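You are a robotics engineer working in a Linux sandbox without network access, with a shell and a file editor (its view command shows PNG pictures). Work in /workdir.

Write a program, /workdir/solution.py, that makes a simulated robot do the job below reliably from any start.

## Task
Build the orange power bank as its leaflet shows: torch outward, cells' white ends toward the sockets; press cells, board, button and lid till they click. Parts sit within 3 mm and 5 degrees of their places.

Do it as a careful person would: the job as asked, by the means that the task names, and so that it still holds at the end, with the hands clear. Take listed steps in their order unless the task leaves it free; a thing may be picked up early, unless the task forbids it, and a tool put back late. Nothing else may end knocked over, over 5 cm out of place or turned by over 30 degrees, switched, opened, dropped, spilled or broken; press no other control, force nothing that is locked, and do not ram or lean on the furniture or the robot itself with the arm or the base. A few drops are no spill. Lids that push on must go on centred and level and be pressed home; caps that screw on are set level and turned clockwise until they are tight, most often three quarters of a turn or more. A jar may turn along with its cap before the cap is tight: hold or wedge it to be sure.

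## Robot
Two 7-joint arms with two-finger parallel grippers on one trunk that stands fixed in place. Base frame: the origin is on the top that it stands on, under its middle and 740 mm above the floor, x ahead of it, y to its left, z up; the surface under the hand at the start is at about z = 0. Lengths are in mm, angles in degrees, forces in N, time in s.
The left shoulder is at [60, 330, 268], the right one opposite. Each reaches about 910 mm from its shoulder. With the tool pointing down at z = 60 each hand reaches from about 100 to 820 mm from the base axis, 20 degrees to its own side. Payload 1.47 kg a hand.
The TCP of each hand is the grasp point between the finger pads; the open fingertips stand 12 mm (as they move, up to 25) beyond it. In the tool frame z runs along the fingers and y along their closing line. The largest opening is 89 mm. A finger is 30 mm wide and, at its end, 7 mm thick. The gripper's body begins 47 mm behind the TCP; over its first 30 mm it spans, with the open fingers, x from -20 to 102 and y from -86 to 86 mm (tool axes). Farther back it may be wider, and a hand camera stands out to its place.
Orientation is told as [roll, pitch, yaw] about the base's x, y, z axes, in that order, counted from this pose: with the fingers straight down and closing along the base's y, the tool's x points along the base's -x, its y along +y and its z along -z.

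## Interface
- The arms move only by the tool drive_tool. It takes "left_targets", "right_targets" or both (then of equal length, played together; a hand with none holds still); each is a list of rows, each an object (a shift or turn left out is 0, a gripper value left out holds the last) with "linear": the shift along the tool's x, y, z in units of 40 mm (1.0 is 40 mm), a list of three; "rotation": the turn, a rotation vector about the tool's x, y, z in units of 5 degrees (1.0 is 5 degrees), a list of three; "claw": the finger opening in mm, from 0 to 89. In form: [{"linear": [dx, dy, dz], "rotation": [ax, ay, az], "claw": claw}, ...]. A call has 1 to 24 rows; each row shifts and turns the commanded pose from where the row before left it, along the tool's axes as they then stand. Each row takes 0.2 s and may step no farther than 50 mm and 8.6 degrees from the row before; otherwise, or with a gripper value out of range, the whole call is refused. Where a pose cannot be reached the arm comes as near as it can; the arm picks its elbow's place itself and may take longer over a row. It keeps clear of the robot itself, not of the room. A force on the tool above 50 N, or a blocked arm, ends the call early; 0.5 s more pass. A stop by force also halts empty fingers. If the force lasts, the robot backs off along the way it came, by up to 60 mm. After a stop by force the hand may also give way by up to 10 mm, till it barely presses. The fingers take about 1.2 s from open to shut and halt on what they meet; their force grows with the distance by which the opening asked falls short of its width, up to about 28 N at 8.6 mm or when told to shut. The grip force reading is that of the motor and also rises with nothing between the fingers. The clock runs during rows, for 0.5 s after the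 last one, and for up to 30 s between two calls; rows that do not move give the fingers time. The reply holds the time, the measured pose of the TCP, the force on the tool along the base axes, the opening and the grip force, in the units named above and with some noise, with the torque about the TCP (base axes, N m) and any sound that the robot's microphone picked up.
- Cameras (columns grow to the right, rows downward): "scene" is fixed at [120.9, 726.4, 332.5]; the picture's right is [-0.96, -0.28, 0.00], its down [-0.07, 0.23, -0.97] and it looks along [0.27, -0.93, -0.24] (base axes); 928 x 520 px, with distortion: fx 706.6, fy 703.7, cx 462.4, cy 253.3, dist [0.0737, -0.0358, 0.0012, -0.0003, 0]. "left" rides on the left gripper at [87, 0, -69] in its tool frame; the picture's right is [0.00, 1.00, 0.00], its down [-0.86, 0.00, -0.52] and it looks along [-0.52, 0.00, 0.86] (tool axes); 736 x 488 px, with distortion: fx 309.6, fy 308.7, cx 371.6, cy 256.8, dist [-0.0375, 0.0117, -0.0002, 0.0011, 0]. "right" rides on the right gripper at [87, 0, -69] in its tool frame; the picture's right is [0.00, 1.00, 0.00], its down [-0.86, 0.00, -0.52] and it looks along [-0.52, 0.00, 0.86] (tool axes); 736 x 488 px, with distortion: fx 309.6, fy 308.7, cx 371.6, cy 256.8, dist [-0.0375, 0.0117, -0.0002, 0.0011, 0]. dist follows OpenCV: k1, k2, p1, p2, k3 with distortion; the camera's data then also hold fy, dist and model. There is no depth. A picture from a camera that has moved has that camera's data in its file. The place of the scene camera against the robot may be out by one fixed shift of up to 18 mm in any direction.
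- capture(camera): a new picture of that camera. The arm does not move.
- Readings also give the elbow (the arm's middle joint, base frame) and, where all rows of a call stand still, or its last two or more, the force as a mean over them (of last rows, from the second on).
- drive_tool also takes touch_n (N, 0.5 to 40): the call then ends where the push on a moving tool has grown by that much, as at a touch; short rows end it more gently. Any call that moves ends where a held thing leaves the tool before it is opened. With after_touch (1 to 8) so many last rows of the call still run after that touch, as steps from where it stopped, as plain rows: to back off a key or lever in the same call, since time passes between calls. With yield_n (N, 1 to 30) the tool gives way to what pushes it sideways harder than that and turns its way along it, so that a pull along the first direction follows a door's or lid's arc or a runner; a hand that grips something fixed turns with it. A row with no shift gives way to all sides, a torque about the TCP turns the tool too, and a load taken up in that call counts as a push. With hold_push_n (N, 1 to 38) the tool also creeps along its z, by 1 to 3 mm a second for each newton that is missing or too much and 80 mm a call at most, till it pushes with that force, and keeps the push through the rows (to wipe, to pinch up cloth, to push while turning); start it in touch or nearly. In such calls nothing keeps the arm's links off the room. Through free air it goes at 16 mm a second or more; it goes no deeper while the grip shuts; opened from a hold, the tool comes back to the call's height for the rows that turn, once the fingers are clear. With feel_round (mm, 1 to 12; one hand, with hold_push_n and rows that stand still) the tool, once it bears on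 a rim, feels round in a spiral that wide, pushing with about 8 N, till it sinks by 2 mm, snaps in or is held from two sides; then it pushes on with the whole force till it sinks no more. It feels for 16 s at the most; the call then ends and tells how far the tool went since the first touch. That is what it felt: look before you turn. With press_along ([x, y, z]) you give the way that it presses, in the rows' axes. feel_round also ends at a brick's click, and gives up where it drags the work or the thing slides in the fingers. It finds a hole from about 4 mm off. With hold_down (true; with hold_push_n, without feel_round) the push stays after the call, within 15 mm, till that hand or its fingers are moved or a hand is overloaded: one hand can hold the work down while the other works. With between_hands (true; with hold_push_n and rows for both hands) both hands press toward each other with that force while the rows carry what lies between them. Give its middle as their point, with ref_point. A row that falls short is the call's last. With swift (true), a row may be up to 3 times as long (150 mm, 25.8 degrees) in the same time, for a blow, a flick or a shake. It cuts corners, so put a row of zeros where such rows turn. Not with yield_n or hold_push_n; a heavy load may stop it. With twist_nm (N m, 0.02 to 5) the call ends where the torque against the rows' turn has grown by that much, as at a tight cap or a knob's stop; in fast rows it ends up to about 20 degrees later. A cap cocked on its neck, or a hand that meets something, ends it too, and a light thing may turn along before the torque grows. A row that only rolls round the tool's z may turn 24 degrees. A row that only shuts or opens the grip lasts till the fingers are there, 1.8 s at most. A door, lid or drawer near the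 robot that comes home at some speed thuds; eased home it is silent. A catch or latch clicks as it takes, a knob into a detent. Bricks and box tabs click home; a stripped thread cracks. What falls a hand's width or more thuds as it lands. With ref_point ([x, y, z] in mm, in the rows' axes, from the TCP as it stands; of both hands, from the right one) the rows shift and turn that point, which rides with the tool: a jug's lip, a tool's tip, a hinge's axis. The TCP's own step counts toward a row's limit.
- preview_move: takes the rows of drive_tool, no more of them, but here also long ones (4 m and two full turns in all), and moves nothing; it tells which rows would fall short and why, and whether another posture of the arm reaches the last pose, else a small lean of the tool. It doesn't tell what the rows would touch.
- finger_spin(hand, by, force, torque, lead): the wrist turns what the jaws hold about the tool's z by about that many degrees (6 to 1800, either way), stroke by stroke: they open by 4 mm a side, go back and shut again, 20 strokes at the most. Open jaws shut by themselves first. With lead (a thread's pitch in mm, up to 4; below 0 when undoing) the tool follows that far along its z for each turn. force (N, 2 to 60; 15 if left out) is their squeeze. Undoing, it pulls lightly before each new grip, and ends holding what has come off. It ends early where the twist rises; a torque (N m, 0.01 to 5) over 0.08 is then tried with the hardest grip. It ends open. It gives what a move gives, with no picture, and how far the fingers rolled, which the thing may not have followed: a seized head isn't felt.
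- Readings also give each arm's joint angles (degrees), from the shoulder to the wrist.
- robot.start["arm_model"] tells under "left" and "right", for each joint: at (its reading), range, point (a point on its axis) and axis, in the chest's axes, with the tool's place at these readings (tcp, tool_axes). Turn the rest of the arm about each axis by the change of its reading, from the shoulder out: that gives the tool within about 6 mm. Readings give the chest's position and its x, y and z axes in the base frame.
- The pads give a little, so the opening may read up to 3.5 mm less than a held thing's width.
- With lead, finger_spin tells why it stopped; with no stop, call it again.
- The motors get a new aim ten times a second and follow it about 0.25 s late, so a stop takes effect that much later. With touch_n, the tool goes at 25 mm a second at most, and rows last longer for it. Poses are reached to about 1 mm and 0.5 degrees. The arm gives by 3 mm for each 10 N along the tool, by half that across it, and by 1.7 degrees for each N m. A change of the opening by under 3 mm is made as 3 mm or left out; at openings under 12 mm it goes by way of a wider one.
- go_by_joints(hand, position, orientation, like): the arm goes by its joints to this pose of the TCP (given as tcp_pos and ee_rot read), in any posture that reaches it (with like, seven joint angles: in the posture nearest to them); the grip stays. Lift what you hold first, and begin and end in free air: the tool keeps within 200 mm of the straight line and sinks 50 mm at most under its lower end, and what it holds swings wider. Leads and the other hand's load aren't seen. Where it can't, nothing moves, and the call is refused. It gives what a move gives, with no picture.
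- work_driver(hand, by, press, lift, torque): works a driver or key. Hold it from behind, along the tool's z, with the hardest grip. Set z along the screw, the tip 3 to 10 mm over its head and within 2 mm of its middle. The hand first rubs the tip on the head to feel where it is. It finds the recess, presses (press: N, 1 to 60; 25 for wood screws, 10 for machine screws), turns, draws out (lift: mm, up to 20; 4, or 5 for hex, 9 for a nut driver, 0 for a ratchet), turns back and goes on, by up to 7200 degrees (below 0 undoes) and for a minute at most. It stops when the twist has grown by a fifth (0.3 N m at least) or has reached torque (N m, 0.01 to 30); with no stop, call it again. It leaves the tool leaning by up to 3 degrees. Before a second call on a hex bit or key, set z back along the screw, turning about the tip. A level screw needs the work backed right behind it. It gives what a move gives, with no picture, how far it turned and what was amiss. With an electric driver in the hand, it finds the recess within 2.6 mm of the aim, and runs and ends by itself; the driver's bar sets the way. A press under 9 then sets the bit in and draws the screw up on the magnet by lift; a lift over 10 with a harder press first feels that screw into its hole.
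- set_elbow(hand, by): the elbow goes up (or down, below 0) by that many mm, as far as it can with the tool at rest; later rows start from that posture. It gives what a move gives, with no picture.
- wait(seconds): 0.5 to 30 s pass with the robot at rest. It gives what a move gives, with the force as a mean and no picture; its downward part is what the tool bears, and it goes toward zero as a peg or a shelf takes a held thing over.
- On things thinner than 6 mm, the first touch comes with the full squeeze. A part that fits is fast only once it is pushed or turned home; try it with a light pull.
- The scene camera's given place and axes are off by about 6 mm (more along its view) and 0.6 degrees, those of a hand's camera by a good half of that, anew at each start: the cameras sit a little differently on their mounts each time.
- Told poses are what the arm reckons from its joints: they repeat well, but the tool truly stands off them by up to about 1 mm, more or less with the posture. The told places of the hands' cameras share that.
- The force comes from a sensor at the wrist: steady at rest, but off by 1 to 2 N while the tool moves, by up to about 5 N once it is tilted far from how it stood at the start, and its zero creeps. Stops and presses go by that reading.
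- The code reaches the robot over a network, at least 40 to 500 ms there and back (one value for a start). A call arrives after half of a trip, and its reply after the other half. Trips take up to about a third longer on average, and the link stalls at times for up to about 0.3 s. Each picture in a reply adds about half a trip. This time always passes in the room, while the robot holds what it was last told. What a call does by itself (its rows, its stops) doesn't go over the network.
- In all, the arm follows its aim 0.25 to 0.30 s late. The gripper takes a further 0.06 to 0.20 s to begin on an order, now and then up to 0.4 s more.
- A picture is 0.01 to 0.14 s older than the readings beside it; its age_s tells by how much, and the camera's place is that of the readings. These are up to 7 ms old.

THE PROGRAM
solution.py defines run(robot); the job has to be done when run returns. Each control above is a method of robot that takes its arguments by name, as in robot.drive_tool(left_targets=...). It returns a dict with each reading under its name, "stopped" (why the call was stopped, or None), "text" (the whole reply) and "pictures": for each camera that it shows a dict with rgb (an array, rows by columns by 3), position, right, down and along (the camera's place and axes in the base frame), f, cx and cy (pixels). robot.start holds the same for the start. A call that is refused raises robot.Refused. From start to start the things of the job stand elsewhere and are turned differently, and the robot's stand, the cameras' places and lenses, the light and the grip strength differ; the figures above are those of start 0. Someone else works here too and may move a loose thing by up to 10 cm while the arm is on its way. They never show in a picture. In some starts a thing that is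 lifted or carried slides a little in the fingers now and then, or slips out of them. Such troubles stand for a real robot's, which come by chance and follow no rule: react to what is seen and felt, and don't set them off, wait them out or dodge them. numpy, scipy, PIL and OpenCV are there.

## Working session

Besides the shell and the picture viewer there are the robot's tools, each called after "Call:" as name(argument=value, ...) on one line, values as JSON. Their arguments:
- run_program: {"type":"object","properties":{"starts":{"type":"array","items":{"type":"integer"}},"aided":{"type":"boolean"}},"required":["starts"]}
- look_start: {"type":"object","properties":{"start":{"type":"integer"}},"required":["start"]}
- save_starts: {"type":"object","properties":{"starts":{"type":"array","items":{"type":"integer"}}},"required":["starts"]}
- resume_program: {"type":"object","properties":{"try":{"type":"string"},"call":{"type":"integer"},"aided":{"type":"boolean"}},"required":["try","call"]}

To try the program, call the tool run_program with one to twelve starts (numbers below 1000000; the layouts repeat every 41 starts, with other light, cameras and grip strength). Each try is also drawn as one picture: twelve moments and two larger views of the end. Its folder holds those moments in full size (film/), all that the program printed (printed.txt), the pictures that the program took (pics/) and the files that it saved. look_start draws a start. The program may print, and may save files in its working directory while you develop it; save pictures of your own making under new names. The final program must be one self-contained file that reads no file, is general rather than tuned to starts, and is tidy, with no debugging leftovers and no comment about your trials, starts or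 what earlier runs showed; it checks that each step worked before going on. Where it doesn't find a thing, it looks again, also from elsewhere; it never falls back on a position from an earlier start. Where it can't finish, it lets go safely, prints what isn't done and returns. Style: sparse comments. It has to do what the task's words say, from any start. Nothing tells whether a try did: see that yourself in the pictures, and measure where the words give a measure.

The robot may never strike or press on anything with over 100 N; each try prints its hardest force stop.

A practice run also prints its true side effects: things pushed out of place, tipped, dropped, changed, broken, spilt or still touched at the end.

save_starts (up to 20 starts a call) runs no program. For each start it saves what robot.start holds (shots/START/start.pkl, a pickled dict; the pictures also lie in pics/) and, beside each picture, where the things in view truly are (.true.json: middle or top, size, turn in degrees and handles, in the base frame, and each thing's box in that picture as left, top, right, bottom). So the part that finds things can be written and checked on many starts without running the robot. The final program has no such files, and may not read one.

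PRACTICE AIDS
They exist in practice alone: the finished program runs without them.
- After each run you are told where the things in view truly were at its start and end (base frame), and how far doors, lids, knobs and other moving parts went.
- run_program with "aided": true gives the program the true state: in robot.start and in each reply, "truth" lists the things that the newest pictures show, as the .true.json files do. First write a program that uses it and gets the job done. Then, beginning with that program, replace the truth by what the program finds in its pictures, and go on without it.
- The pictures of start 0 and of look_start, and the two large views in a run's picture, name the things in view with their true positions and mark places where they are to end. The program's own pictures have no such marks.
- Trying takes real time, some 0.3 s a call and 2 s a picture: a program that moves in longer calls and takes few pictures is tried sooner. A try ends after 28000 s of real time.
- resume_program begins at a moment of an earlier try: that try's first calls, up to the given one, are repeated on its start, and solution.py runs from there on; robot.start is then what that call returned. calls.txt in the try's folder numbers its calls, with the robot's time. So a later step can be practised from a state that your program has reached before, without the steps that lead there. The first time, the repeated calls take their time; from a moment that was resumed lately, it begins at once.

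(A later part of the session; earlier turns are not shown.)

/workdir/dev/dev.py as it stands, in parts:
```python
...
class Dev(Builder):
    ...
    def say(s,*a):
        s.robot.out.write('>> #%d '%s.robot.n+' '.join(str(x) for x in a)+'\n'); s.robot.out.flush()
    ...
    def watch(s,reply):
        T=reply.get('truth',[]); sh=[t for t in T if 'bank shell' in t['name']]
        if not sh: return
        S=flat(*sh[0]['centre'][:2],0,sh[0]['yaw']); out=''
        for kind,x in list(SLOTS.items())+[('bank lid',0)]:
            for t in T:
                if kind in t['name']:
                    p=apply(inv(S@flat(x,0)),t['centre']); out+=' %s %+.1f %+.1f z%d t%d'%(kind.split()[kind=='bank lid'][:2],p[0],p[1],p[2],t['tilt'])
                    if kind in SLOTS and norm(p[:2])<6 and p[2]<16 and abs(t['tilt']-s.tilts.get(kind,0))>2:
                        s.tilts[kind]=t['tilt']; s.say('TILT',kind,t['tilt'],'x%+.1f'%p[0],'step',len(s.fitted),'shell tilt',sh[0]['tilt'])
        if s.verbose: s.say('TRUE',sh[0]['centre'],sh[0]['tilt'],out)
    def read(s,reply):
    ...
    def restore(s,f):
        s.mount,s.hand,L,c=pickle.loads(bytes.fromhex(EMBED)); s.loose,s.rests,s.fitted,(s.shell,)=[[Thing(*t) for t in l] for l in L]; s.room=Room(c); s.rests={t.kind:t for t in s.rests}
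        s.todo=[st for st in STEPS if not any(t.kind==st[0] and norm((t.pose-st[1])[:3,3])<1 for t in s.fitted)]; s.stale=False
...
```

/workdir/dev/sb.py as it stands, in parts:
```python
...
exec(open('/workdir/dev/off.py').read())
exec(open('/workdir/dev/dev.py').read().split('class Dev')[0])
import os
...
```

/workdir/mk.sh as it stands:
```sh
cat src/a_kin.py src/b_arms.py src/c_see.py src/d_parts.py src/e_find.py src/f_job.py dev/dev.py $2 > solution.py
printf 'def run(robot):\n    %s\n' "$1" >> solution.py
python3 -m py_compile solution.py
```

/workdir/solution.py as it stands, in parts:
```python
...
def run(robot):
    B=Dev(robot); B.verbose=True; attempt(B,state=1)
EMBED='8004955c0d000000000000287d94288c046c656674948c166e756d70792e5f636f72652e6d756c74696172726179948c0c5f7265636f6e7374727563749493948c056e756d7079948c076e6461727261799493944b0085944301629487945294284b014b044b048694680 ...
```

```bash
cd /workdir && grep -E "TRUE|down|touch|pressed|shell|load|check" runs/060_start140/log.txt | grep -v '^#' | cut -c1-170 | tail -50
```

```text
>> #8 TRUE [358.0, -394.0, 6.0] 0  to +0.4 +0.6 z14 t0 co +0.8 +0.3 z14 t0 so -0.4 +0.4 z14 t0 li -93.9 -163.4 z7 t0
>> #9 TRUE [358.0, -394.0, 6.0] 0  to +0.4 +0.6 z14 t0 co +0.8 +0.3 z14 t0 so -0.4 +0.4 z14 t0 li -93.9 -163.4 z7 t0
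>> #11 TRUE [358.0, -394.0, 6.0] 0  to +0.4 +0.6 z14 t0 co +0.8 +0.3 z14 t0 so -0.4 +0.4 z14 t0 li -93.9 -163.4 z7 t0
>> #12 TRUE [358.0, -394.0, 6.0] 0  to +0.4 +0.6 z14 t0 co +0.8 +0.3 z14 t0 so -0.4 +0.4 z14 t0 li -93.9 -163.4 z7 t0
>> #13 TRUE [358.0, -394.0, 6.0] 0  to +0.4 +0.6 z14 t0 co +0.8 +0.3 z14 t0 so -0.4 +0.4 z14 t0 li -93.9 -163.4 z7 t0
>> #14 TRUE [358.0, -394.0, 6.0] 0  to +0.4 +0.6 z14 t0 co +0.8 +0.3 z14 t0 so -0.4 +0.4 z14 t0 li -93.9 -163.4 z26 t0
>> #15 TRUE [358.0, -394.0, 6.0] 0  to +0.4 +0.6 z14 t0 co +0.8 +0.3 z14 t0 so -0.4 +0.4 z14 t0 li -93.8 -162.4 z50 t0
>> #16 TRUE [358.0, -394.0, 6.0] 0  to +0.4 +0.6 z14 t0 co +0.8 +0.3 z14 t0 so -0.4 +0.4 z14 t0 li -0.0 -0.0 z62 t1
>> #18 TRUE [358.0, -394.0, 6.0] 0  to +0.4 +0.6 z14 t0 co +0.8 +0.3 z14 t0 so -0.4 +0.4 z14 t0 li -0.0 -0.0 z62 t1
>> #19 TRUE [358.0, -394.0, 6.0] 0  to +0.4 +0.6 z14 t0 co +0.8 +0.3 z14 t0 so -0.4 +0.4 z14 t0 li +9.6 -81.2 z62 t1
>> #20 TRUE [358.0, -394.0, 6.0] 0  to +0.4 +0.6 z14 t0 co +0.8 +0.3 z14 t0 so -0.4 +0.4 z14 t0 li +9.6 -80.2 z62 t1
>> #22 TRUE [358.0, -394.0, 6.0] 0  to +0.4 +0.6 z14 t0 co +0.8 +0.3 z14 t0 so -0.4 +0.4 z14 t0 li -0.0 -0.0 z62 t1
>> #23 TRUE [358.0, -394.0, 6.0] 0  to +0.4 +0.6 z14 t0 co +0.8 +0.3 z14 t0 so -0.4 +0.4 z14 t0 li +10.4 +79.8 z62 t1
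>> #24 TRUE [358.0, -394.0, 6.0] 0  to +0.4 +0.6 z14 t0 co +0.8 +0.3 z14 t0 so -0.4 +0.4 z14 t0 li +10.4 +79.8 z63 t1
>> #26 TRUE [358.0, -394.0, 6.0] 0  to +0.4 +0.6 z14 t0 co +0.8 +0.3 z14 t0 so -0.4 +0.4 z14 t0 li -0.0 -0.0 z62 t1
>> #27 TRUE [358.0, -394.0, 6.0] 0  to +0.4 +0.6 z14 t0 co +0.8 +0.3 z14 t0 so -0.4 +0.4 z14 t0 li -0.0 -0.0 z62 t1
>> #28 load lid [ 0.21  0.01  0.17 -0.    0.03 -0.03] 0.99 | true-fit [ 1.  -0.1  0.9] 0 tilt 1
>> #28 shell  [ 1.1   0.67 -0.1   0.02  0.07  0.36] 0.89 | true-fit [1.3 0.5 0. ] -0 tilt 0
>> #29 TRUE [358.0, -394.0, 6.0] 0  to +0.4 +0.6 z14 t0 co +0.8 +0.3 z14 t0 so -0.4 +0.4 z14 t0 li -2.0 +0.0 z47 t3
>> #30 TRUE [358.0, -394.0, 6.0] 0  to +0.4 +0.6 z14 t0 co +0.8 +0.3 z14 t0 so -0.4 +0.4 z14 t0 li -2.0 +0.0 z41 t3
>> #31 TRUE [358.0, -394.0, 6.0] 0  to +0.4 +0.6 z14 t0 co +0.8 +0.3 z14 t0 so -0.4 +0.4 z14 t0 li -2.0 +0.0 z30 t3
>> #32 TILT torch plate 6 x+1.4 step 11 shell tilt 0
>> #32 TRUE [358.0, -394.0, 6.0] 0  to +1.4 +0.6 z14 t6 co +0.8 +0.3 z13 t0 so -0.4 +0.4 z13 t0 li +1.0 +1.0 z30 t3
>> #33 TRUE [357.0, -394.0, 6.0] 0  to +0.4 +0.6 z14 t7 co -0.2 +0.3 z13 t0 so -0.4 +0.4 z13 t0 li +2.0 -0.0 z25 t1
>> #34 TILT torch plate 0 x+0.4 step 11 shell tilt 0
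>> #34 TILT socket plate 10 x-1.4 step 11 shell tilt 0
>> #34 TRUE [353.0, -395.0, 6.0] 0  to +0.4 -0.4 z13 t0 co -0.2 +0.3 z13 t0 so -1.4 -0.6 z14 t10 li -3.0 +0.1 z22 t1
>> #34 down lid [-1.42  0.68 -2.06  0.2  -0.3   0.24] -1 
>> #35 TRUE [353.0, -395.0, 6.0] 0  to +0.4 -0.4 z14 t0 co -0.2 +0.3 z14 t0 so -1.4 -0.6 z14 t9 li -2.0 +0.0 z22 t1
>> #36 TRUE [353.0, -395.0, 6.0] 0  to +0.4 -0.4 z14 t0 co -0.2 +0.3 z14 t0 so -1.4 -0.6 z14 t9 li -2.0 +0.0 z22 t1
>> #37 TRUE [353.0, -395.0, 6.0] 0  to +0.4 -0.4 z14 t0 co -0.2 +0.3 z14 t0 so -1.4 -0.6 z14 t9 li -2.0 +0.0 z22 t1
>> #38 TRUE [353.0, -395.0, 6.0] 0  to +0.4 -0.4 z14 t0 co -0.2 +0.3 z14 t0 so -1.4 -0.6 z14 t9 li -2.0 +0.0 z22 t1
>> #39 TRUE [353.0, -395.0, 6.0] 0  to +0.4 -0.4 z14 t0 co -0.2 +0.3 z14 t0 so -1.4 -0.6 z14 t9 li -2.0 +0.0 z22 t1
>> #40 check lid [ 0.51  0.52  1.51  0.07 -1.   -0.22] 1.0 | true-fit [0.4 0.  0.2] 0 tilt 1
>> #42 TRUE [353.0, -395.0, 6.0] 0  to +0.4 -0.4 z14 t0 co -0.2 +0.3 z14 t0 so -1.4 -0.6 z14 t9 li -2.0 +0.0 z22 t1
>> #43 TRUE [353.0, -395.0, 6.0] 0  to +0.4 -0.4 z14 t0 co -0.2 +0.3 z14 t0 so -1.4 -0.6 z14 t9 li -2.0 +0.0 z22 t1
>> #44 TRUE [353.0, -395.0, 6.0] 0  to +0.4 -0.4 z14 t0 co -0.2 +0.3 z14 t0 so -1.4 -0.6 z14 t9 li -2.0 +0.0 z22 t1
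>> #45 TILT socket plate 0 x-1.4 step 11 shell tilt 0
>> #45 TRUE [354.0, -395.0, 6.0] 0  to -0.6 +0.6 z14 t0 co -0.2 -0.7 z14 t0 so -1.4 -0.6 z14 t0 li +0.0 +0.0 z21 t0
>> #45 touch lid [ 0.96  0.69 -2.17  0.2  -0.3   0.24] [0.2 0.  0.9] 
>> #46 TRUE [354.0, -395.0, 6.0] 0  to -0.6 +0.6 z14 t0 co -0.2 -0.7 z14 t0 so -1.4 -0.6 z14 t0 li -1.0 +0.0 z21 t0
>> #47 TRUE [355.0, -395.0, 6.0] 0  to +0.4 +0.6 z14 t0 co +0.8 +0.3 z14 t0 so -0.4 -0.6 z14 t0 li +0.0 +0.0 z21 t0
>> #48 TRUE [355.0, -395.0, 6.0] 0  to +0.4 +0.6 z14 t0 co +0.8 +0.3 z14 t0 so -0.4 -0.6 z14 t0 li +0.0 +0.0 z21 t0
>> #49 TRUE [355.0, -395.0, 6.0] 0  to -0.6 +0.6 z14 t0 co +0.8 +0.3 z14 t0 so -0.4 -0.6 z14 t0 li -1.0 +0.0 z20 t0
>> #50 TRUE [355.0, -395.0, 6.0] 0  to -0.6 +0.6 z14 t0 co -0.2 +0.3 z14 t0 so -1.4 -0.6 z14 t0 li +0.0 +0.0 z19 t0
>> #50 pressed lid [ 1.18 -0.2   0.43 -0.    0.2   0.24] (array([-3.8,  0.6, 21.3]), True) 
>> #51 TRUE [355.0, -395.0, 6.0] 0  to +0.4 +0.6 z14 t0 co +0.8 +0.3 z14 t0 so -0.4 -0.6 z14 t0 li +0.0 +0.0 z20 t0
>> #52 TRUE [355.0, -395.0, 6.0] 0  to +0.4 +0.6 z14 t0 co +0.8 +0.3 z14 t0 so -0.4 -0.6 z14 t0 li +0.0 +0.0 z20 t0
>> #53 TRUE [355.0, -395.0, 6.0] 0  to +0.4 +0.6 z14 t0 co +0.8 +0.3 z14 t0 so -0.4 -0.6 z14 t0 li +0.0 +0.0 z20 t0
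>> #54 TRUE [355.0, -395.0, 6.0] 0  to +0.4 +0.6 z14 t0 co +0.8 +0.3 z14 t0 so -0.4 -0.6 z14 t0 li +0.0 +0.0 z20 t0
```

```bash
cd /workdir && cat > dev/embeds.py <<'E'
# embeds.py K run... -> embeds the states before step K of several runs (picked by the clock) and prints the calls to resume from
import sys,re
K=sys.argv[1]; out={}
for r in sys.argv[2:]:
    d='/workdir/runs/'+r; log=open(d+'/log.txt').read(); m=re.search(r'>> #(\d+) ==== STEP %s '%K,log); n=int(m[1])
    t=float(re.findall(r' t=([\d.]+)',log[:m.start()])[-1])
    calls=open(d+'/calls.txt').read().strip().split('\n'); mine=[l for l in log.split('\n') if l.startswith('#')]
    out[t]=open(d+'/state%s.pkl'%K,'rb').read().hex(); print(r,t,'->',n+int(calls[-1].split()[0])-len(mine))
open('/workdir/solution.py','a').write("EMBEDS=%r\n"%out)
E
python3 - <<'E'
import re
p='/workdir/dev/dev.py'; s=open(p).read()
s=s.replace("s.mount,s.hand,L,c=pickle.loads(bytes.fromhex(EMBED));","s.mount,s.hand,L,c=pickle.loads(bytes.fromhex(EMBEDS[min(EMBEDS,key=lambda t:abs(t-s.state['clock']))] if 'EMBEDS' in globals() else EMBED));")
s=s.replace("if s.verbose: s.say('TRUE'","if s.verbose or len(s.fitted)>=11: s.say('TRUE'")
open(p,'w').write(s)
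E
sh mk.sh 'B=Dev(robot); B.verbose=True; attempt(B,state=1)'; python3 dev/embeds.py 11 057_start98 057_start125 057_start129 059_start136 059_start137 059_start139 059_start140 059_start167
```

```text
057_start98 688.7 -> 520
057_start125 834.6 -> 556
057_start129 951.8 -> 665
059_start136 649.6 -> 459
059_start137 950.6 -> 610
059_start139 788.4 -> 540
059_start140 681.4 -> 507
059_start167 902.0 -> 537
```

Call:
resume_program(try="057_start98", call=520, aided=true)

```text
start 98: the program ran to its end; ended at 3003 s after 987 calls; force stops 0; side effects: none; picture: runs/061_start98/film.png
truly, at the start (base frame, mm): orange bank shell middle [361.0, -339.0, 6.0], turned -100.0 degrees; white torch plate middle [147.0, -425.0, 15.0], turned -92.0 degrees; blue contact plate middle [145.0, -463.0, 15.0], turned -92.0 degrees; black socket plate middle [144.0, -501.0, 15.0], turned -92.0 degrees; grey foam pad middle [413.0, -515.0, 15.0], turned -94.0 degrees; grey foam pad middle [474.0, -519.0, 15.0], turned -94.0 degrees; green battery cell middle [271.0, -237.0, 9.0], turned -1.0 degrees; green battery cell middle [186.0, -354.0, 9.0], turned 31.0 degrees; green battery cell middle [163.0, -221.0, 9.0], turned -76.0 degrees; green battery cell middle [256.0, -59.0, 9.0], turned -26.0 degrees; red power board middle [237.0, -424.0, 17.0], turned -81.0 degrees; yellow push button middle [297.0, -549.0, 7.0], turned 133.0 degrees; orange bank lid middle [353.0, -626.0, 7.0], turned -12.0 degrees; white cell rest middle [305.0, -155.0, 3.0], turned -90.0 degrees; grey plate rest middle [145.0, -463.0, 5.0], turned -92.0 degrees; purple back cover middle [325.0, 250.0, 35.0], turned -90.0 degrees
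truly, at the end (base frame, mm): orange bank shell middle [280.0, -362.0, 6.0], turned -64.0 degrees; blue contact plate middle [279.0, -360.0, 14.0], turned -154.0 degrees; black socket plate middle [347.0, -462.0, 1.0], turned 85.0 degrees; grey foam pad middle [214.0, -328.0, 2.0], turned -64.0 degrees; grey foam pad middle [270.0, -387.0, 13.0], turned -64.0 degrees; green battery cell middle [248.0, -321.0, 16.0], turned -64.0 degrees; green battery cell middle [246.0, -386.0, 9.0], turned 104.0 degrees; green battery cell middle [180.0, -354.0, 9.0], turned -90.0 degrees; green battery cell middle [266.0, -311.0, 16.0], turned -67.0 degrees; red power board middle [271.0, -442.0, 4.0], turned -64.0 degrees; yellow push button middle [331.0, -451.0, 7.0], turned 95.0 degrees; orange bank lid middle [226.0, -269.0, 18.0], turned 173.0 degrees; red scrap tray middle [380.0, 405.0, 10.0], turned -90.0 degrees; port board rest middle [265.0, 385.0, 7.0], turned -90.0 degrees; purple back cover middle [325.0, 250.0, 35.0], turned -90.0 degrees; leaflet middle [619.0, 250.0, 133.0], turned -90.0 degrees
TROUBLE the fingers met something on their way to the lid
```

Call:
resume_program(try="057_start125", call=556, aided=true)

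```text
start 125: the program ran to its end; ended at 1060 s after 113 calls; force stops 0; side effects: none; picture: runs/062_start125/film.png
truly, at the start (base frame, mm): orange bank shell middle [125.0, -162.0, 6.0], turned -100.0 degrees; white torch plate middle [257.0, -269.0, 15.0], turned -96.0 degrees; blue contact plate middle [253.0, -307.0, 15.0], turned -96.0 degrees; black socket plate middle [249.0, -345.0, 15.0], turned -96.0 degrees; grey foam pad middle [359.0, -370.0, 15.0], turned -95.0 degrees; grey foam pad middle [421.0, -376.0, 15.0], turned -95.0 degrees; green battery cell middle [419.0, -67.0, 9.0], turned 85.0 degrees; green battery cell middle [155.0, 92.0, 9.0], turned -54.0 degrees; green battery cell middle [248.0, -189.0, 9.0], turned 109.0 degrees; green battery cell middle [308.0, -117.0, 9.0], turned -85.0 degrees; red power board middle [435.0, -191.0, 17.0], turned -71.0 degrees; yellow push button middle [371.0, -277.0, 7.0], turned -64.0 degrees; orange bank lid middle [453.0, 148.0, 7.0], turned 15.0 degrees; leaflet middle [619.0, -130.0, 133.0], turned -90.0 degrees; foam pad rest middle [390.0, -373.0, 7.0], turned -95.0 degrees; power board rest middle [435.0, -190.0, 7.0], turned -71.0 degrees
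truly, at the end (base frame, mm): orange bank shell middle [143.0, -147.0, 6.0], turned -86.0 degrees; white torch plate middle [136.0, -57.0, 14.0], turned -86.0 degrees; red power board middle [148.0, -218.0, 14.0], turned -85.0 degrees; yellow push button middle [147.0, -210.0, 21.0], turned -128.0 degrees; orange bank lid middle [143.0, -147.0, 20.0], turned -86.0 degrees; leaflet middle [619.0, 450.0, 133.0], turned -90.0 degrees
DONE {'torch plate': 0, 'socket plate': 8}
```

Call:
resume_program(try="059_start136", call=459, aided=true)

```text
start 136: the program ran to its end; ended at 733 s after 56 calls; force stops 0; side effects: none; picture: runs/063_start136/film.png
truly, at the start (base frame, mm): orange bank shell middle [309.0, -130.0, 6.0], turned -84.0 degrees; white torch plate middle [256.0, -257.0, 15.0], turned -89.0 degrees; blue contact plate middle [256.0, -295.0, 15.0], turned -89.0 degrees; black socket plate middle [257.0, -333.0, 15.0], turned -89.0 degrees; grey foam pad middle [413.0, -298.0, 15.0], turned -88.0 degrees; grey foam pad middle [475.0, -295.0, 15.0], turned -88.0 degrees; green battery cell middle [169.0, -139.0, 9.0], turned -113.0 degrees; green battery cell middle [165.0, -217.0, 9.0], turned -26.0 degrees; green battery cell middle [99.0, 48.0, 9.0], turned 109.0 degrees; green battery cell middle [470.0, -32.0, 9.0], turned -89.0 degrees; red power board middle [331.0, -306.0, 17.0], turned -86.0 degrees; yellow push button middle [303.0, -379.0, 7.0], turned -65.0 degrees; orange bank lid middle [402.0, -137.0, 7.0], turned -96.0 degrees; grey plate rest middle [256.0, -295.0, 5.0], turned -89.0 degrees; power board rest middle [331.0, -305.0, 7.0], turned -86.0 degrees; leaflet middle [619.0, -111.0,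 133.0], turned -89.0 degrees
truly, at the end (base frame, mm): orange bank shell middle [306.0, -133.0, 6.0], turned -84.0 degrees; white torch plate middle [296.0, -43.0, 14.0], turned -84.0 degrees; blue contact plate middle [304.0, -116.0, 14.0], turned -84.0 degrees; black socket plate middle [316.0, -221.0, 14.0], turned -84.0 degrees; grey foam pad middle [300.0, -80.0, 23.0], turned -83.0 degrees; grey foam pad middle [308.0, -153.0, 23.0], turned -84.0 degrees; green battery cell middle [311.0, -78.0, 12.0], turned -83.0 degrees; red power board middle [314.0, -203.0, 14.0], turned -83.0 degrees; yellow push button middle [313.0, -195.0, 21.0], turned -169.0 degrees; orange bank lid middle [306.0, -133.0, 20.0], turned -83.0 degrees; purple back cover middle [325.0, 450.0, 35.0], turned -90.0 degrees; leaflet middle [619.0, 450.0, 133.0], turned -90.0 degrees; clamped phone middle [329.0, 450.0, 19.0], turned -90.0 degrees; red scrap tray middle [380.0, 605.0, 10.0], turned -90.0 degrees
DONE {'torch plate': 0, 'socket plate': 8}
```

Call:
resume_program(try="059_start137", call=610, aided=true)

```text
start 137: the program ran to its end; ended at 2933 s after 1026 calls; force stops 0; side effects: none; picture: runs/064_start137/film.png
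truly, at the start (base frame, mm): orange bank shell middle [302.0, -113.0, 6.0], turned -81.0 degrees; white torch plate middle [275.0, -258.0, 15.0], turned -92.0 degrees; blue contact plate middle [274.0, -296.0, 15.0], turned -92.0 degrees; black socket plate middle [273.0, -333.0, 15.0], turned -92.0 degrees; grey foam pad middle [410.0, -319.0, 15.0], turned -91.0 degrees; grey foam pad middle [472.0, -320.0, 15.0], turned -91.0 degrees; green battery cell middle [121.0, 38.0, 9.0], turned -146.0 degrees; green battery cell middle [443.0, -26.0, 9.0], turned 30.0 degrees; green battery cell middle [456.0, -162.0, 9.0], turned -53.0 degrees; green battery cell middle [130.0, -151.0, 9.0], turned 63.0 degrees; red power board middle [345.0, -281.0, 17.0], turned -90.0 degrees; yellow push button middle [236.0, -187.0, 7.0], turned 153.0 degrees; orange bank lid middle [313.0, 145.0, 7.0], turned -7.0 degrees; foam pad rest middle [441.0, -319.0, 7.0], turned -91.0 degrees; power board rest middle [345.0, -280.0, 7.0], turned -90.0 degrees; grey plate rest middle [274.0, -296.0, 5.0], turned -92.0 degrees
truly, at the end (base frame, mm): orange bank shell middle [303.0, -112.0, 6.0], turned -81.0 degrees; white torch plate middle [289.0, -23.0, 14.0], turned -81.0 degrees; blue contact plate middle [300.0, -95.0, 14.0], turned -81.0 degrees; black socket plate middle [317.0, -201.0, 14.0], turned -81.0 degrees; grey foam pad middle [294.0, -60.0, 23.0], turned 99.0 degrees; grey foam pad middle [306.0, -131.0, 23.0], turned -81.0 degrees; green battery cell middle [317.0, -129.0, 12.0], turned -81.0 degrees; green battery cell middle [305.0, -58.0, 12.0], turned -81.0 degrees; green battery cell middle [283.0, -61.0, 12.0], turned -81.0 degrees; green battery cell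 middle [295.0, -133.0, 12.0], turned -81.0 degrees; red power board middle [314.0, -182.0, 14.0], turned -81.0 degrees; yellow push button middle [312.0, -174.0, 21.0], turned 119.0 degrees; orange bank lid middle [224.0, -115.0, 7.0], turned -81.0 degrees; purple back cover middle [325.0, 450.0, 35.0], turned -90.0 degrees; leaflet middle [619.0, 450.0, 133.0], turned -90.0 degrees; clamped phone middle [329.0, 450.0, 19.0], turned -90.0 degrees
TROUBLE the lid sits badly in the fingers
```

```bash
cd /workdir && grep -E '^>>' runs/061_start98/log.txt | cut -c1-150 | head -120
```

```text
>> #0 ==== STEP 11 lid real 0s
>> #0 plan lid right cost 254 price 77 [ 352.07 -625.51] lift 0.0
>> #1 TRUE [386.0, -342.0, 6.0] 0  to +0.4 -0.6 z14 t0 co +5.9 -3.2 z23 t19 so +30.2 -36.9 z1 t90 li +284.5 -28.0 z7 t0
>> #2 TRUE [386.0, -342.0, 6.0] 0  to +0.4 -0.6 z14 t0 co +5.9 -3.2 z23 t19 so +30.2 -36.9 z1 t90 li +284.5 -28.0 z7 t0
>> #4 TRUE [386.0, -342.0, 6.0] 0  to +0.4 -0.6 z14 t0 co +5.9 -3.2 z23 t19 so +30.2 -36.9 z1 t90 li +284.5 -28.0 z7 t0
>> #5 TRUE [386.0, -342.0, 6.0] 0  to +0.4 -0.6 z14 t0 co +5.9 -3.2 z23 t19 so +30.2 -36.9 z1 t90 li +284.5 -28.0 z7 t0
>> #7 TRUE [386.0, -342.0, 6.0] 0  to +0.4 -0.6 z14 t0 co +5.9 -3.2 z23 t19 so +30.2 -36.9 z1 t90 li +284.5 -28.0 z7 t0
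>> #8 TRUE [386.0, -342.0, 6.0] 0  to +0.4 -0.6 z14 t0 co +5.9 -3.2 z23 t19 so +30.2 -36.9 z1 t90 li +284.5 -28.0 z7 t0
>> #9 sight lid [ 2.14  0.04 -0.15 -0.   -0.   -0.13] 0.93 | true-fit [-1.2 -0.1  0.3] 0 tilt 0
>> #9 way lid 1.99 [np.float64(-0.49)]
>> #10 TRUE [386.0, -342.0, 6.0] 0  to +0.4 -0.6 z14 t0 co +5.9 -3.2 z23 t19 so +30.2 -36.9 z1 t90 li +284.5 -28.0 z7 t0
>> #11 TRUE [386.0, -342.0, 6.0] 0  to +0.4 -0.6 z14 t0 co +5.9 -3.2 z23 t19 so +30.2 -36.9 z1 t90 li +284.5 -28.0 z7 t0
>> #12 TRUE [386.0, -342.0, 6.0] 0  to +0.4 -0.6 z14 t0 co +5.9 -3.2 z23 t19 so +30.2 -36.9 z1 t90 li +283.5 -27.1 z7 t0
>> #12 shut lid [ 0.33 -0.05  0.12  0.13 -0.1  -0.07] (46.4, 22.3, array([ 0.4,  0. , -0.4])) 
>> #13 TRUE [386.0, -342.0, 6.0] 0  to +0.4 -0.6 z14 t0 co +5.9 -3.2 z23 t19 so +30.2 -36.9 z1 t90 li +283.5 -28.1 z25 t0
>> #14 TRUE [386.0, -342.0, 6.0] 0  to +0.4 -0.6 z14 t0 co +5.9 -3.2 z23 t19 so +30.2 -36.9 z1 t90 li +284.5 -28.0 z50 t0
>> #15 TRUE [386.0, -342.0, 6.0] 0  to +0.4 -0.6 z14 t0 co +5.9 -3.2 z23 t19 so +30.2 -36.9 z1 t90 li +95.4 +90.7 z115 t26
>> #16 TRUE [386.0, -342.0, 6.0] 0  to +0.4 -0.6 z14 t0 co +5.9 -3.2 z23 t19 so +30.2 -36.9 z1 t90 li +1.5 -31.0 z61 t0
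>> #18 TRUE [386.0, -342.0, 6.0] 0  to +0.4 -0.6 z14 t0 co +5.9 -3.2 z23 t19 so +30.2 -36.9 z1 t90 li +1.5 -31.0 z61 t0
>> #19 TRUE [386.0, -342.0, 6.0] 0  to +0.4 -0.6 z14 t0 co +5.9 -3.2 z23 t19 so +30.2 -36.9 z1 t90 li +5.1 +50.1 z60 t0
>> #20 TRUE [386.0, -342.0, 6.0] 0  to +0.4 -0.6 z14 t0 co +5.9 -3.2 z23 t19 so +30.2 -36.9 z1 t90 li +5.1 +50.1 z60 t0
>> #22 TRUE [386.0, -342.0, 6.0] 0  to +0.4 -0.6 z14 t0 co +5.9 -3.2 z23 t19 so +30.2 -36.9 z1 t90 li +1.5 -30.0 z61 t0
>> #23 TRUE [386.0, -342.0, 6.0] 0  to +0.4 -0.6 z14 t0 co +5.9 -3.2 z23 t19 so +30.2 -36.9 z1 t90 li -23.1 -108.4 z59 t2
>> #24 TRUE [386.0, -342.0, 6.0] 0  to +0.4 -0.6 z14 t0 co +5.9 -3.2 z23 t19 so +30.2 -36.9 z1 t90 li -23.1 -108.4 z59 t2
>> #26 TRUE [386.0, -342.0, 6.0] 0  to +0.4 -0.6 z14 t0 co +5.9 -3.2 z23 t19 so +30.2 -36.9 z1 t90 li +1.5 -30.0 z59 t2
>> #27 TRUE [386.0, -342.0, 6.0] 0  to +0.4 -0.6 z14 t0 co +5.9 -3.2 z23 t19 so +30.2 -36.9 z1 t90 li +1.5 -30.0 z59 t2
>> #28 load lid [-1.11 -0.03 -2.25  0.01  1.27 -0.05] 0.81 | true-fit [ 0.3 -0.3 -3.3] 0 tilt 2
>> #28 slid lid
>> #28 shell  [ 1.49 -1.21 -0.07  0.    0.    0.32] 0.12 | true-fit [32.3  2.6  0.1] 10 tilt 0
>> #28 again the shell is not where it was
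>> #29 TRUE [386.0, -342.0, 6.0] 0  to +0.4 -0.6 z14 t0 co +5.9 -3.2 z23 t19 so +30.2 -36.9 z1 t90 li -44.1 -110.8 z218 t2
>> #30 TRUE [386.0, -342.0, 6.0] 0  to +0.4 -0.6 z14 t0 co +5.9 -3.2 z23 t19 so +30.2 -36.9 z1 t90 li -44.1 -110.8 z218 t2
>> #32 TRUE [386.0, -342.0, 6.0] 0  to +0.4 -0.6 z14 t0 co +5.9 -3.2 z23 t19 so +30.2 -36.9 z1 t90 li +154.9 -106.3 z218 t2
>> #32 SLIDE lid [-1.16  0.47  1.78  0.  ] w 46.4
>> #33 TRUE [386.0, -342.0, 6.0] 0  to +0.4 -0.6 z14 t0 co +5.9 -3.2 z23 t19 so +30.2 -36.9 z1 t90 li +154.9 -106.3 z218 t2
>> #35 TRUE [386.0, -342.0, 6.0] 0  to +0.4 -0.6 z14 t0 co +5.9 -3.2 z23 t19 so +30.2 -36.9 z1 t90 li -32.1 +6.4 z157 t58
>> #35 SLIDE lid [-0.68 -0.35  2.62  0.  ] w 46.4
>> #36 TRUE [386.0, -342.0, 6.0] 0  to +0.4 -0.6 z14 t0 co +5.9 -3.2 z23 t19 so +30.2 -36.9 z1 t90 li -104.0 -0.8 z161 t54
>> #37 TRUE [386.0, -342.0, 6.0] 0  to +0.4 -0.6 z14 t0 co +5.9 -3.2 z23 t19 so +30.2 -36.9 z1 t90 li -166.6 -23.9 z176 t41
>> #38 TRUE [386.0, -342.0, 6.0] 0  to +0.4 -0.6 z14 t0 co +5.9 -3.2 z23 t19 so +30.2 -36.9 z1 t90 li -245.5 -85.3 z214 t2
>> #39 TRUE [386.0, -342.0, 6.0] 0  to +0.4 -0.6 z14 t0 co +5.9 -3.2 z23 t19 so +30.2 -36.9 z1 t90 li -244.5 -85.3 z214 t2
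>> #41 TRUE [386.0, -342.0, 6.0] 0  to +0.4 -0.6 z14 t0 co +5.9 -3.2 z23 t19 so +30.2 -36.9 z1 t90 li +174.1 -4.0 z214 t2
>> #42 TRUE [386.0, -342.0, 6.0] 0  to +0.4 -0.6 z14 t0 co +5.9 -3.2 z23 t19 so +30.2 -36.9 z1 t90 li +174.1 -4.0 z214 t2
>> #44 TRUE [386.0, -342.0, 6.0] 0  to +0.4 -0.6 z14 t0 co +5.9 -3.2 z23 t19 so +30.2 -36.9 z1 t90 li +174.1 -4.0 z214 t2
>> #45 stock 5 0 {}
>> #46 TRUE [386.0, -342.0, 6.0] 0  to +0.4 -0.6 z14 t0 co +5.9 -3.2 z23 t19 so +30.2 -36.9 z1 t90 li -203.5 -200.6 z144 t2
>> #47 TRUE [386.0, -342.0, 6.0] 0  to +0.4 -0.6 z14 t0 co +5.9 -3.2 z23 t19 so +30.2 -36.9 z1 t90 li -202.5 -200.6 z144 t2
>> #49 TRUE [386.0, -342.0, 6.0] 0  to +0.4 -0.6 z14 t0 co +5.9 -3.2 z23 t19 so +30.2 -36.9 z1 t90 li -125.5 -28.2 z144 t2
>> #50 TRUE [386.0, -342.0, 6.0] 0  to +0.4 -0.6 z14 t0 co +5.9 -3.2 z23 t19 so +30.2 -36.9 z1 t90 li -125.5 -29.2 z144 t2
>> #52 TRUE [386.0, -342.0, 6.0] 0  to +0.4 -0.6 z14 t0 co +5.9 -3.2 z23 t19 so +30.2 -36.9 z1 t90 li -32.0 -116.6 z162 t10
>> #53 TRUE [386.0, -342.0, 6.0] 0  to +0.4 -0.6 z14 t0 co +5.9 -3.2 z23 t19 so +30.2 -36.9 z1 t90 li +16.3 -186.7 z144 t2
>> #54 TRUE [386.0, -342.0, 6.0] 0  to +0.4 -0.6 z14 t0 co +5.9 -3.2 z23 t19 so +30.2 -36.9 z1 t90 li +16.3 -186.7 z144 t2
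>> #56 TRUE [386.0, -342.0, 6.0] 0  to +0.4 -0.6 z14 t0 co +5.9 -3.2 z23 t19 so +30.2 -36.9 z1 t90 li +103.5 +27.8 z147 t14
>> #57 TRUE [386.0, -342.0, 6.0] 0  to +0.4 -0.6 z14 t0 co +5.9 -3.2 z23 t19 so +30.2 -36.9 z1 t90 li +103.5 +27.8 z148 t14
>> #59 TRUE [386.0, -342.0, 6.0] 0  to +0.4 -0.6 z14 t0 co +5.9 -3.2 z23 t19 so +30.2 -36.9 z1 t90 li -73.0 +58.7 z134 t30
>> #60 TRUE [386.0, -342.0, 6.0] 0  to +0.4 -0.6 z14 t0 co +5.9 -3.2 z23 t19 so +30.2 -36.9 z1 t90 li -265.9 -8.6 z144 t2
>> #61 TRUE [386.0, -342.0, 6.0] 0  to +0.4 -0.6 z14 t0 co +5.9 -3.2 z23 t19 so +30.2 -36.9 z1 t90 li -265.9 -8.6 z144 t2
>> #63 TRUE [386.0, -342.0, 6.0] 0  to +0.4 -0.6 z14 t0 co +5.9 -3.2 z23 t19 so +30.2 -36.9 z1 t90 li -265.9 -8.6 z144 t2
>> #64 stock 11 0 {}
>> #65 TRUE [386.0, -342.0, 6.0] 0  to +0.4 -0.6 z14 t0 co +5.9 -3.2 z23 t19 so +30.2 -36.9 z1 t90 li -304.8 +40.7 z121 t26
>> #66 TRUE [386.0, -342.0, 6.0] 0  to +0.4 -0.6 z14 t0 co +5.9 -3.2 z23 t19 so +30.2 -36.9 z1 t90 li +2.5 -31.0 z58 t4
>> #68 TRUE [386.0, -342.0, 6.0] 0  to +0.4 -0.6 z14 t0 co +5.9 -3.2 z23 t19 so +30.2 -36.9 z1 t90 li +2.5 -31.0 z58 t4
>> #69 TRUE [386.0, -342.0, 6.0] 0  to +0.4 -0.6 z14 t0 co +5.9 -3.2 z23 t19 so +30.2 -36.9 z1 t90 li +6.1 +50.1 z57 t4
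>> #70 TRUE [386.0, -342.0, 6.0] 0  to +0.4 -0.6 z14 t0 co +5.9 -3.2 z23 t19 so +30.2 -36.9 z1 t90 li +6.1 +50.1 z57 t4
>> #72 TRUE [386.0, -342.0, 6.0] 0  to +0.4 -0.6 z14 t0 co +5.9 -3.2 z23 t19 so +30.2 -36.9 z1 t90 li +2.5 -31.0 z57 t4
>> #73 TRUE [386.0, -342.0, 6.0] 0  to +0.4 -0.6 z14 t0 co +5.9 -3.2 z23 t19 so +30.2 -36.9 z1 t90 li -22.1 -107.4 z58 t4
>> #74 TRUE [386.0, -342.0, 6.0] 0  to +0.4 -0.6 z14 t0 co +5.9 -3.2 z23 t19 so +30.2 -36.9 z1 t90 li -22.1 -107.4 z58 t4
>> #76 TRUE [386.0, -342.0, 6.0] 0  to +0.4 -0.6 z14 t0 co +5.9 -3.2 z23 t19 so +30.2 -36.9 z1 t90 li +2.6 -32.0 z57 t4
>> #77 TRUE [386.0, -342.0, 6.0] 0  to +0.4 -0.6 z14 t0 co +5.9 -3.2 z23 t19 so +30.2 -36.9 z1 t90 li +2.6 -32.0 z57 t4
>> #78 load lid [-0.48 -0.01 -3.53  0.    3.92 -0.  ] 0.79 | true-fit [-0.8 -0.8 -6.6] -0 tilt 4
>> #78 slid lid
>> #78 shell  [ 1.5  -1.05 -0.17  0.01  0.   -0.  ] 0.12 | true-fit [32.1  2.6  0.2] 10 tilt 0
>> #78 again the shell is not where it was
>> #79 TRUE [386.0, -342.0, 6.0] 0  to +0.4 -0.6 z14 t0 co +5.9 -3.2 z23 t19 so +30.2 -36.9 z1 t90 li -44.1 -111.8 z215 t2
>> #80 TRUE [386.0, -342.0, 6.0] 0  to +0.4 -0.6 z14 t0 co +5.9 -3.2 z23 t19 so +30.2 -36.9 z1 t90 li -44.1 -111.8 z214 t2
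>> #82 TRUE [386.0, -342.0, 6.0] 0  to +0.4 -0.6 z14 t0 co +5.9 -3.2 z23 t19 so +30.2 -36.9 z1 t90 li +155.9 -107.3 z211 t5
>> #82 SLIDE lid [-2.5   0.15  2.94  0.  ] w 46.4
>> #83 TRUE [386.0, -342.0, 6.0] 0  to +0.4 -0.6 z14 t0 co +5.9 -3.2 z23 t19 so +30.2 -36.9 z1 t90 li +155.9 -108.3 z211 t5
>> #85 TRUE [386.0, -342.0, 6.0] 0  to +0.4 -0.6 z14 t0 co +5.9 -3.2 z23 t19 so +30.2 -36.9 z1 t90 li -37.8 -12.7 z202 t22
>> #86 TRUE [386.0, -342.0, 6.0] 0  to +0.4 -0.6 z14 t0 co +5.9 -3.2 z23 t19 so +30.2 -36.9 z1 t90 li -245.1 -56.3 z212 t5
>> #87 TRUE [386.0, -342.0, 6.0] 0  to +0.4 -0.6 z14 t0 co +5.9 -3.2 z23 t19 so +30.2 -36.9 z1 t90 li -245.1 -56.3 z211 t5
>> #89 TRUE [386.0, -342.0, 6.0] 0  to +0.4 -0.6 z14 t0 co +5.9 -3.2 z23 t19 so +30.2 -36.9 z1 t90 li +182.6 +24.2 z212 t5
>> #90 TRUE [386.0, -342.0, 6.0] 0  to +0.4 -0.6 z14 t0 co +5.9 -3.2 z23 t19 so +30.2 -36.9 z1 t90 li +182.6 +24.2 z212 t5
>> #92 TRUE [386.0, -342.0, 6.0] 0  to +0.4 -0.6 z14 t0 co +5.9 -3.2 z23 t19 so +30.2 -36.9 z1 t90 li +182.6 +24.2 z212 t5
>> #93 stock 5 0 {}
>> #94 TRUE [386.0, -342.0, 6.0] 0  to +0.4 -0.6 z14 t0 co +5.9 -3.2 z23 t19 so +30.2 -36.9 z1 t90 li -69.8 -14.2 z155 t21
>> #95 TRUE [386.0, -342.0, 6.0] 0  to +0.4 -0.6 z14 t0 co +5.9 -3.2 z23 t19 so +30.2 -36.9 z1 t90 li -202.5 -200.6 z142 t5
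>> #96 TRUE [386.0, -342.0, 6.0] 0  to +0.4 -0.6 z14 t0 co +5.9 -3.2 z23 t19 so +30.2 -36.9 z1 t90 li -202.5 -199.6 z142 t5
>> #98 TRUE [386.0, -342.0, 6.0] 0  to +0.4 -0.6 z14 t0 co +5.9 -3.2 z23 t19 so +30.2 -36.9 z1 t90 li -124.0 -60.2 z145 t17
>> #99 TRUE [386.0, -342.0, 6.0] 0  to +0.4 -0.6 z14 t0 co +5.9 -3.2 z23 t19 so +30.2 -36.9 z1 t90 li -124.0 -59.2 z146 t17
>> #101 TRUE [386.0, -342.0, 6.0] 0  to +0.4 -0.6 z14 t0 co +5.9 -3.2 z23 t19 so +30.2 -36.9 z1 t90 li +17.2 -185.7 z141 t5
>> #102 TRUE [386.0, -342.0, 6.0] 0  to +0.4 -0.6 z14 t0 co +5.9 -3.2 z23 t19 so +30.2 -36.9 z1 t90 li +17.2 -185.7 z141 t5
>> #104 TRUE [386.0, -342.0, 6.0] 0  to +0.4 -0.6 z14 t0 co +5.9 -3.2 z23 t19 so +30.2 -36.9 z1 t90 li +104.5 +27.8 z145 t17
>> #105 TRUE [386.0, -342.0, 6.0] 0  to +0.4 -0.6 z14 t0 co +5.9 -3.2 z23 t19 so +30.2 -36.9 z1 t90 li +104.5 +27.8 z145 t17
>> #107 TRUE [386.0, -342.0, 6.0] 0  to +0.4 -0.6 z14 t0 co +5.9 -3.2 z23 t19 so +30.2 -36.9 z1 t90 li -60.9 +51.9 z124 t35
>> #108 TRUE [386.0, -342.0, 6.0] 0  to +0.4 -0.6 z14 t0 co +5.9 -3.2 z23 t19 so +30.2 -36.9 z1 t90 li -245.9 -7.3 z142 t5
>> #109 TRUE [386.0, -342.0, 6.0] 0  to +0.4 -0.6 z14 t0 co +5.9 -3.2 z23 t19 so +30.2 -36.9 z1 t90 li -245.9 -7.3 z142 t5
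>> #111 TRUE [386.0, -342.0, 6.0] 0  to +0.4 -0.6 z14 t0 co +5.9 -3.2 z23 t19 so +30.2 -36.9 z1 t90 li -245.9 -7.3 z142 t5
>> #112 stock 11 0 {}
>> #113 TRUE [386.0, -342.0, 6.0] 0  to +0.4 -0.6 z14 t0 co +5.9 -3.2 z23 t19 so +30.2 -36.9 z1 t90 li +2.5 -30.0 z71 t4
>> #114 TRUE [386.0, -342.0, 6.0] 0  to +0.4 -0.6 z14 t0 co +5.9 -3.2 z23 t19 so +30.2 -36.9 z1 t90 li +1.5 -30.0 z59 t4
>> #116 TRUE [386.0, -342.0, 6.0] 0  to +0.4 -0.6 z14 t0 co +5.9 -3.2 z23 t19 so +30.2 -36.9 z1 t90 li +2.5 -30.0 z58 t4
>> #117 TRUE [386.0, -342.0, 6.0] 0  to +0.4 -0.6 z14 t0 co +5.9 -3.2 z23 t19 so +30.2 -36.9 z1 t90 li +6.1 +50.1 z58 t4
>> #118 TRUE [386.0, -342.0, 6.0] 0  to +0.4 -0.6 z14 t0 co +5.9 -3.2 z23 t19 so +30.2 -36.9 z1 t90 li +6.1 +49.1 z58 t4
>> #120 TRUE [386.0, -342.0, 6.0] 0  to +0.4 -0.6 z14 t0 co +5.9 -3.2 z23 t19 so +30.2 -36.9 z1 t90 li +2.5 -30.0 z58 t4
>> #121 TRUE [386.0, -342.0, 6.0] 0  to +0.4 -0.6 z14 t0 co +5.9 -3.2 z23 t19 so +30.2 -36.9 z1 t90 li -22.1 -107.4 z59 t4
>> #122 TRUE [386.0, -342.0, 6.0] 0  to +0.4 -0.6 z14 t0 co +5.9 -3.2 z23 t19 so +30.2 -36.9 z1 t90 li -22.1 -107.4 z58 t4
>> #124 TRUE [386.0, -342.0, 6.0] 0  to +0.4 -0.6 z14 t0 co +5.9 -3.2 z23 t19 so +30.2 -36.9 z1 t90 li +2.5 -30.0 z58 t4
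>> #125 TRUE [386.0, -342.0, 6.0] 0  to +0.4 -0.6 z14 t0 co +5.9 -3.2 z23 t19 so +30.2 -36.9 z1 t90 li +2.5 -30.0 z58 t4
>> #126 load lid [-0.88 -0.01 -2.9   0.    3.41  0.01] 0.83 | true-fit [ 0.4 -0.9 -6. ] -0 tilt 4
>> #126 slid lid
>> #126 shell  [ 2.45 -0.9  -0.2  -0.    0.01  0.29] 0.12 | true-fit [32.2  3.6  0.2] 10 tilt 0
>> #126 again the shell is not where it was
>> #127 TRUE [386.0, -342.0, 6.0] 0  to +0.4 -0.6 z14 t0 co +5.9 -3.2 z23 t19 so +30.2 -36.9 z1 t90 li +112.4 +93.0 z196 t32
>> #128 TRUE [386.0, -342.0, 6.0] 0  to +0.4 -0.6 z14 t0 co +5.9 -3.2 z23 t19 so +30.2 -36.9 z1 t90 li +50.1 +51.9 z143 t56
>> #129 TRUE [386.0, -342.0, 6.0] 0  to +0.4 -0.6 z14 t0 co +5.9 -3.2 z23 t19 so +30.2 -36.9 z1 t90 li -12.9 -5.2 z139 t54
>> #130 TRUE [386.0, -342.0, 6.0] 0  to +0.4 -0.6 z14 t0 co +5.9 -3.2 z23 t19 so +30.2 -36.9 z1 t90 li -45.1 -110.8 z212 t5
>> #131 TRUE [386.0, -342.0, 6.0] 0  to +0.4 -0.6 z14 t0 co +5.9 -3.2 z23 t19 so +30.2 -36.9 z1 t90 li -45.1 -109.8 z212 t5
>> #133 TRUE [386.0, -342.0, 6.0] 0  to +0.4 -0.6 z14 t0 co +5.9 -3.2 z23 t19 so +30.2 -36.9 z1 t90 li -30.4 -93.5 z161 t47
>> #134 TRUE [386.0, -342.0, 6.0] 0  to +0.4 -0.6 z14 t0 co +5.9 -3.2 z23 t19 so +30.2 -36.9 z1 t90 li -0.6 -82.0 z138 t66
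```

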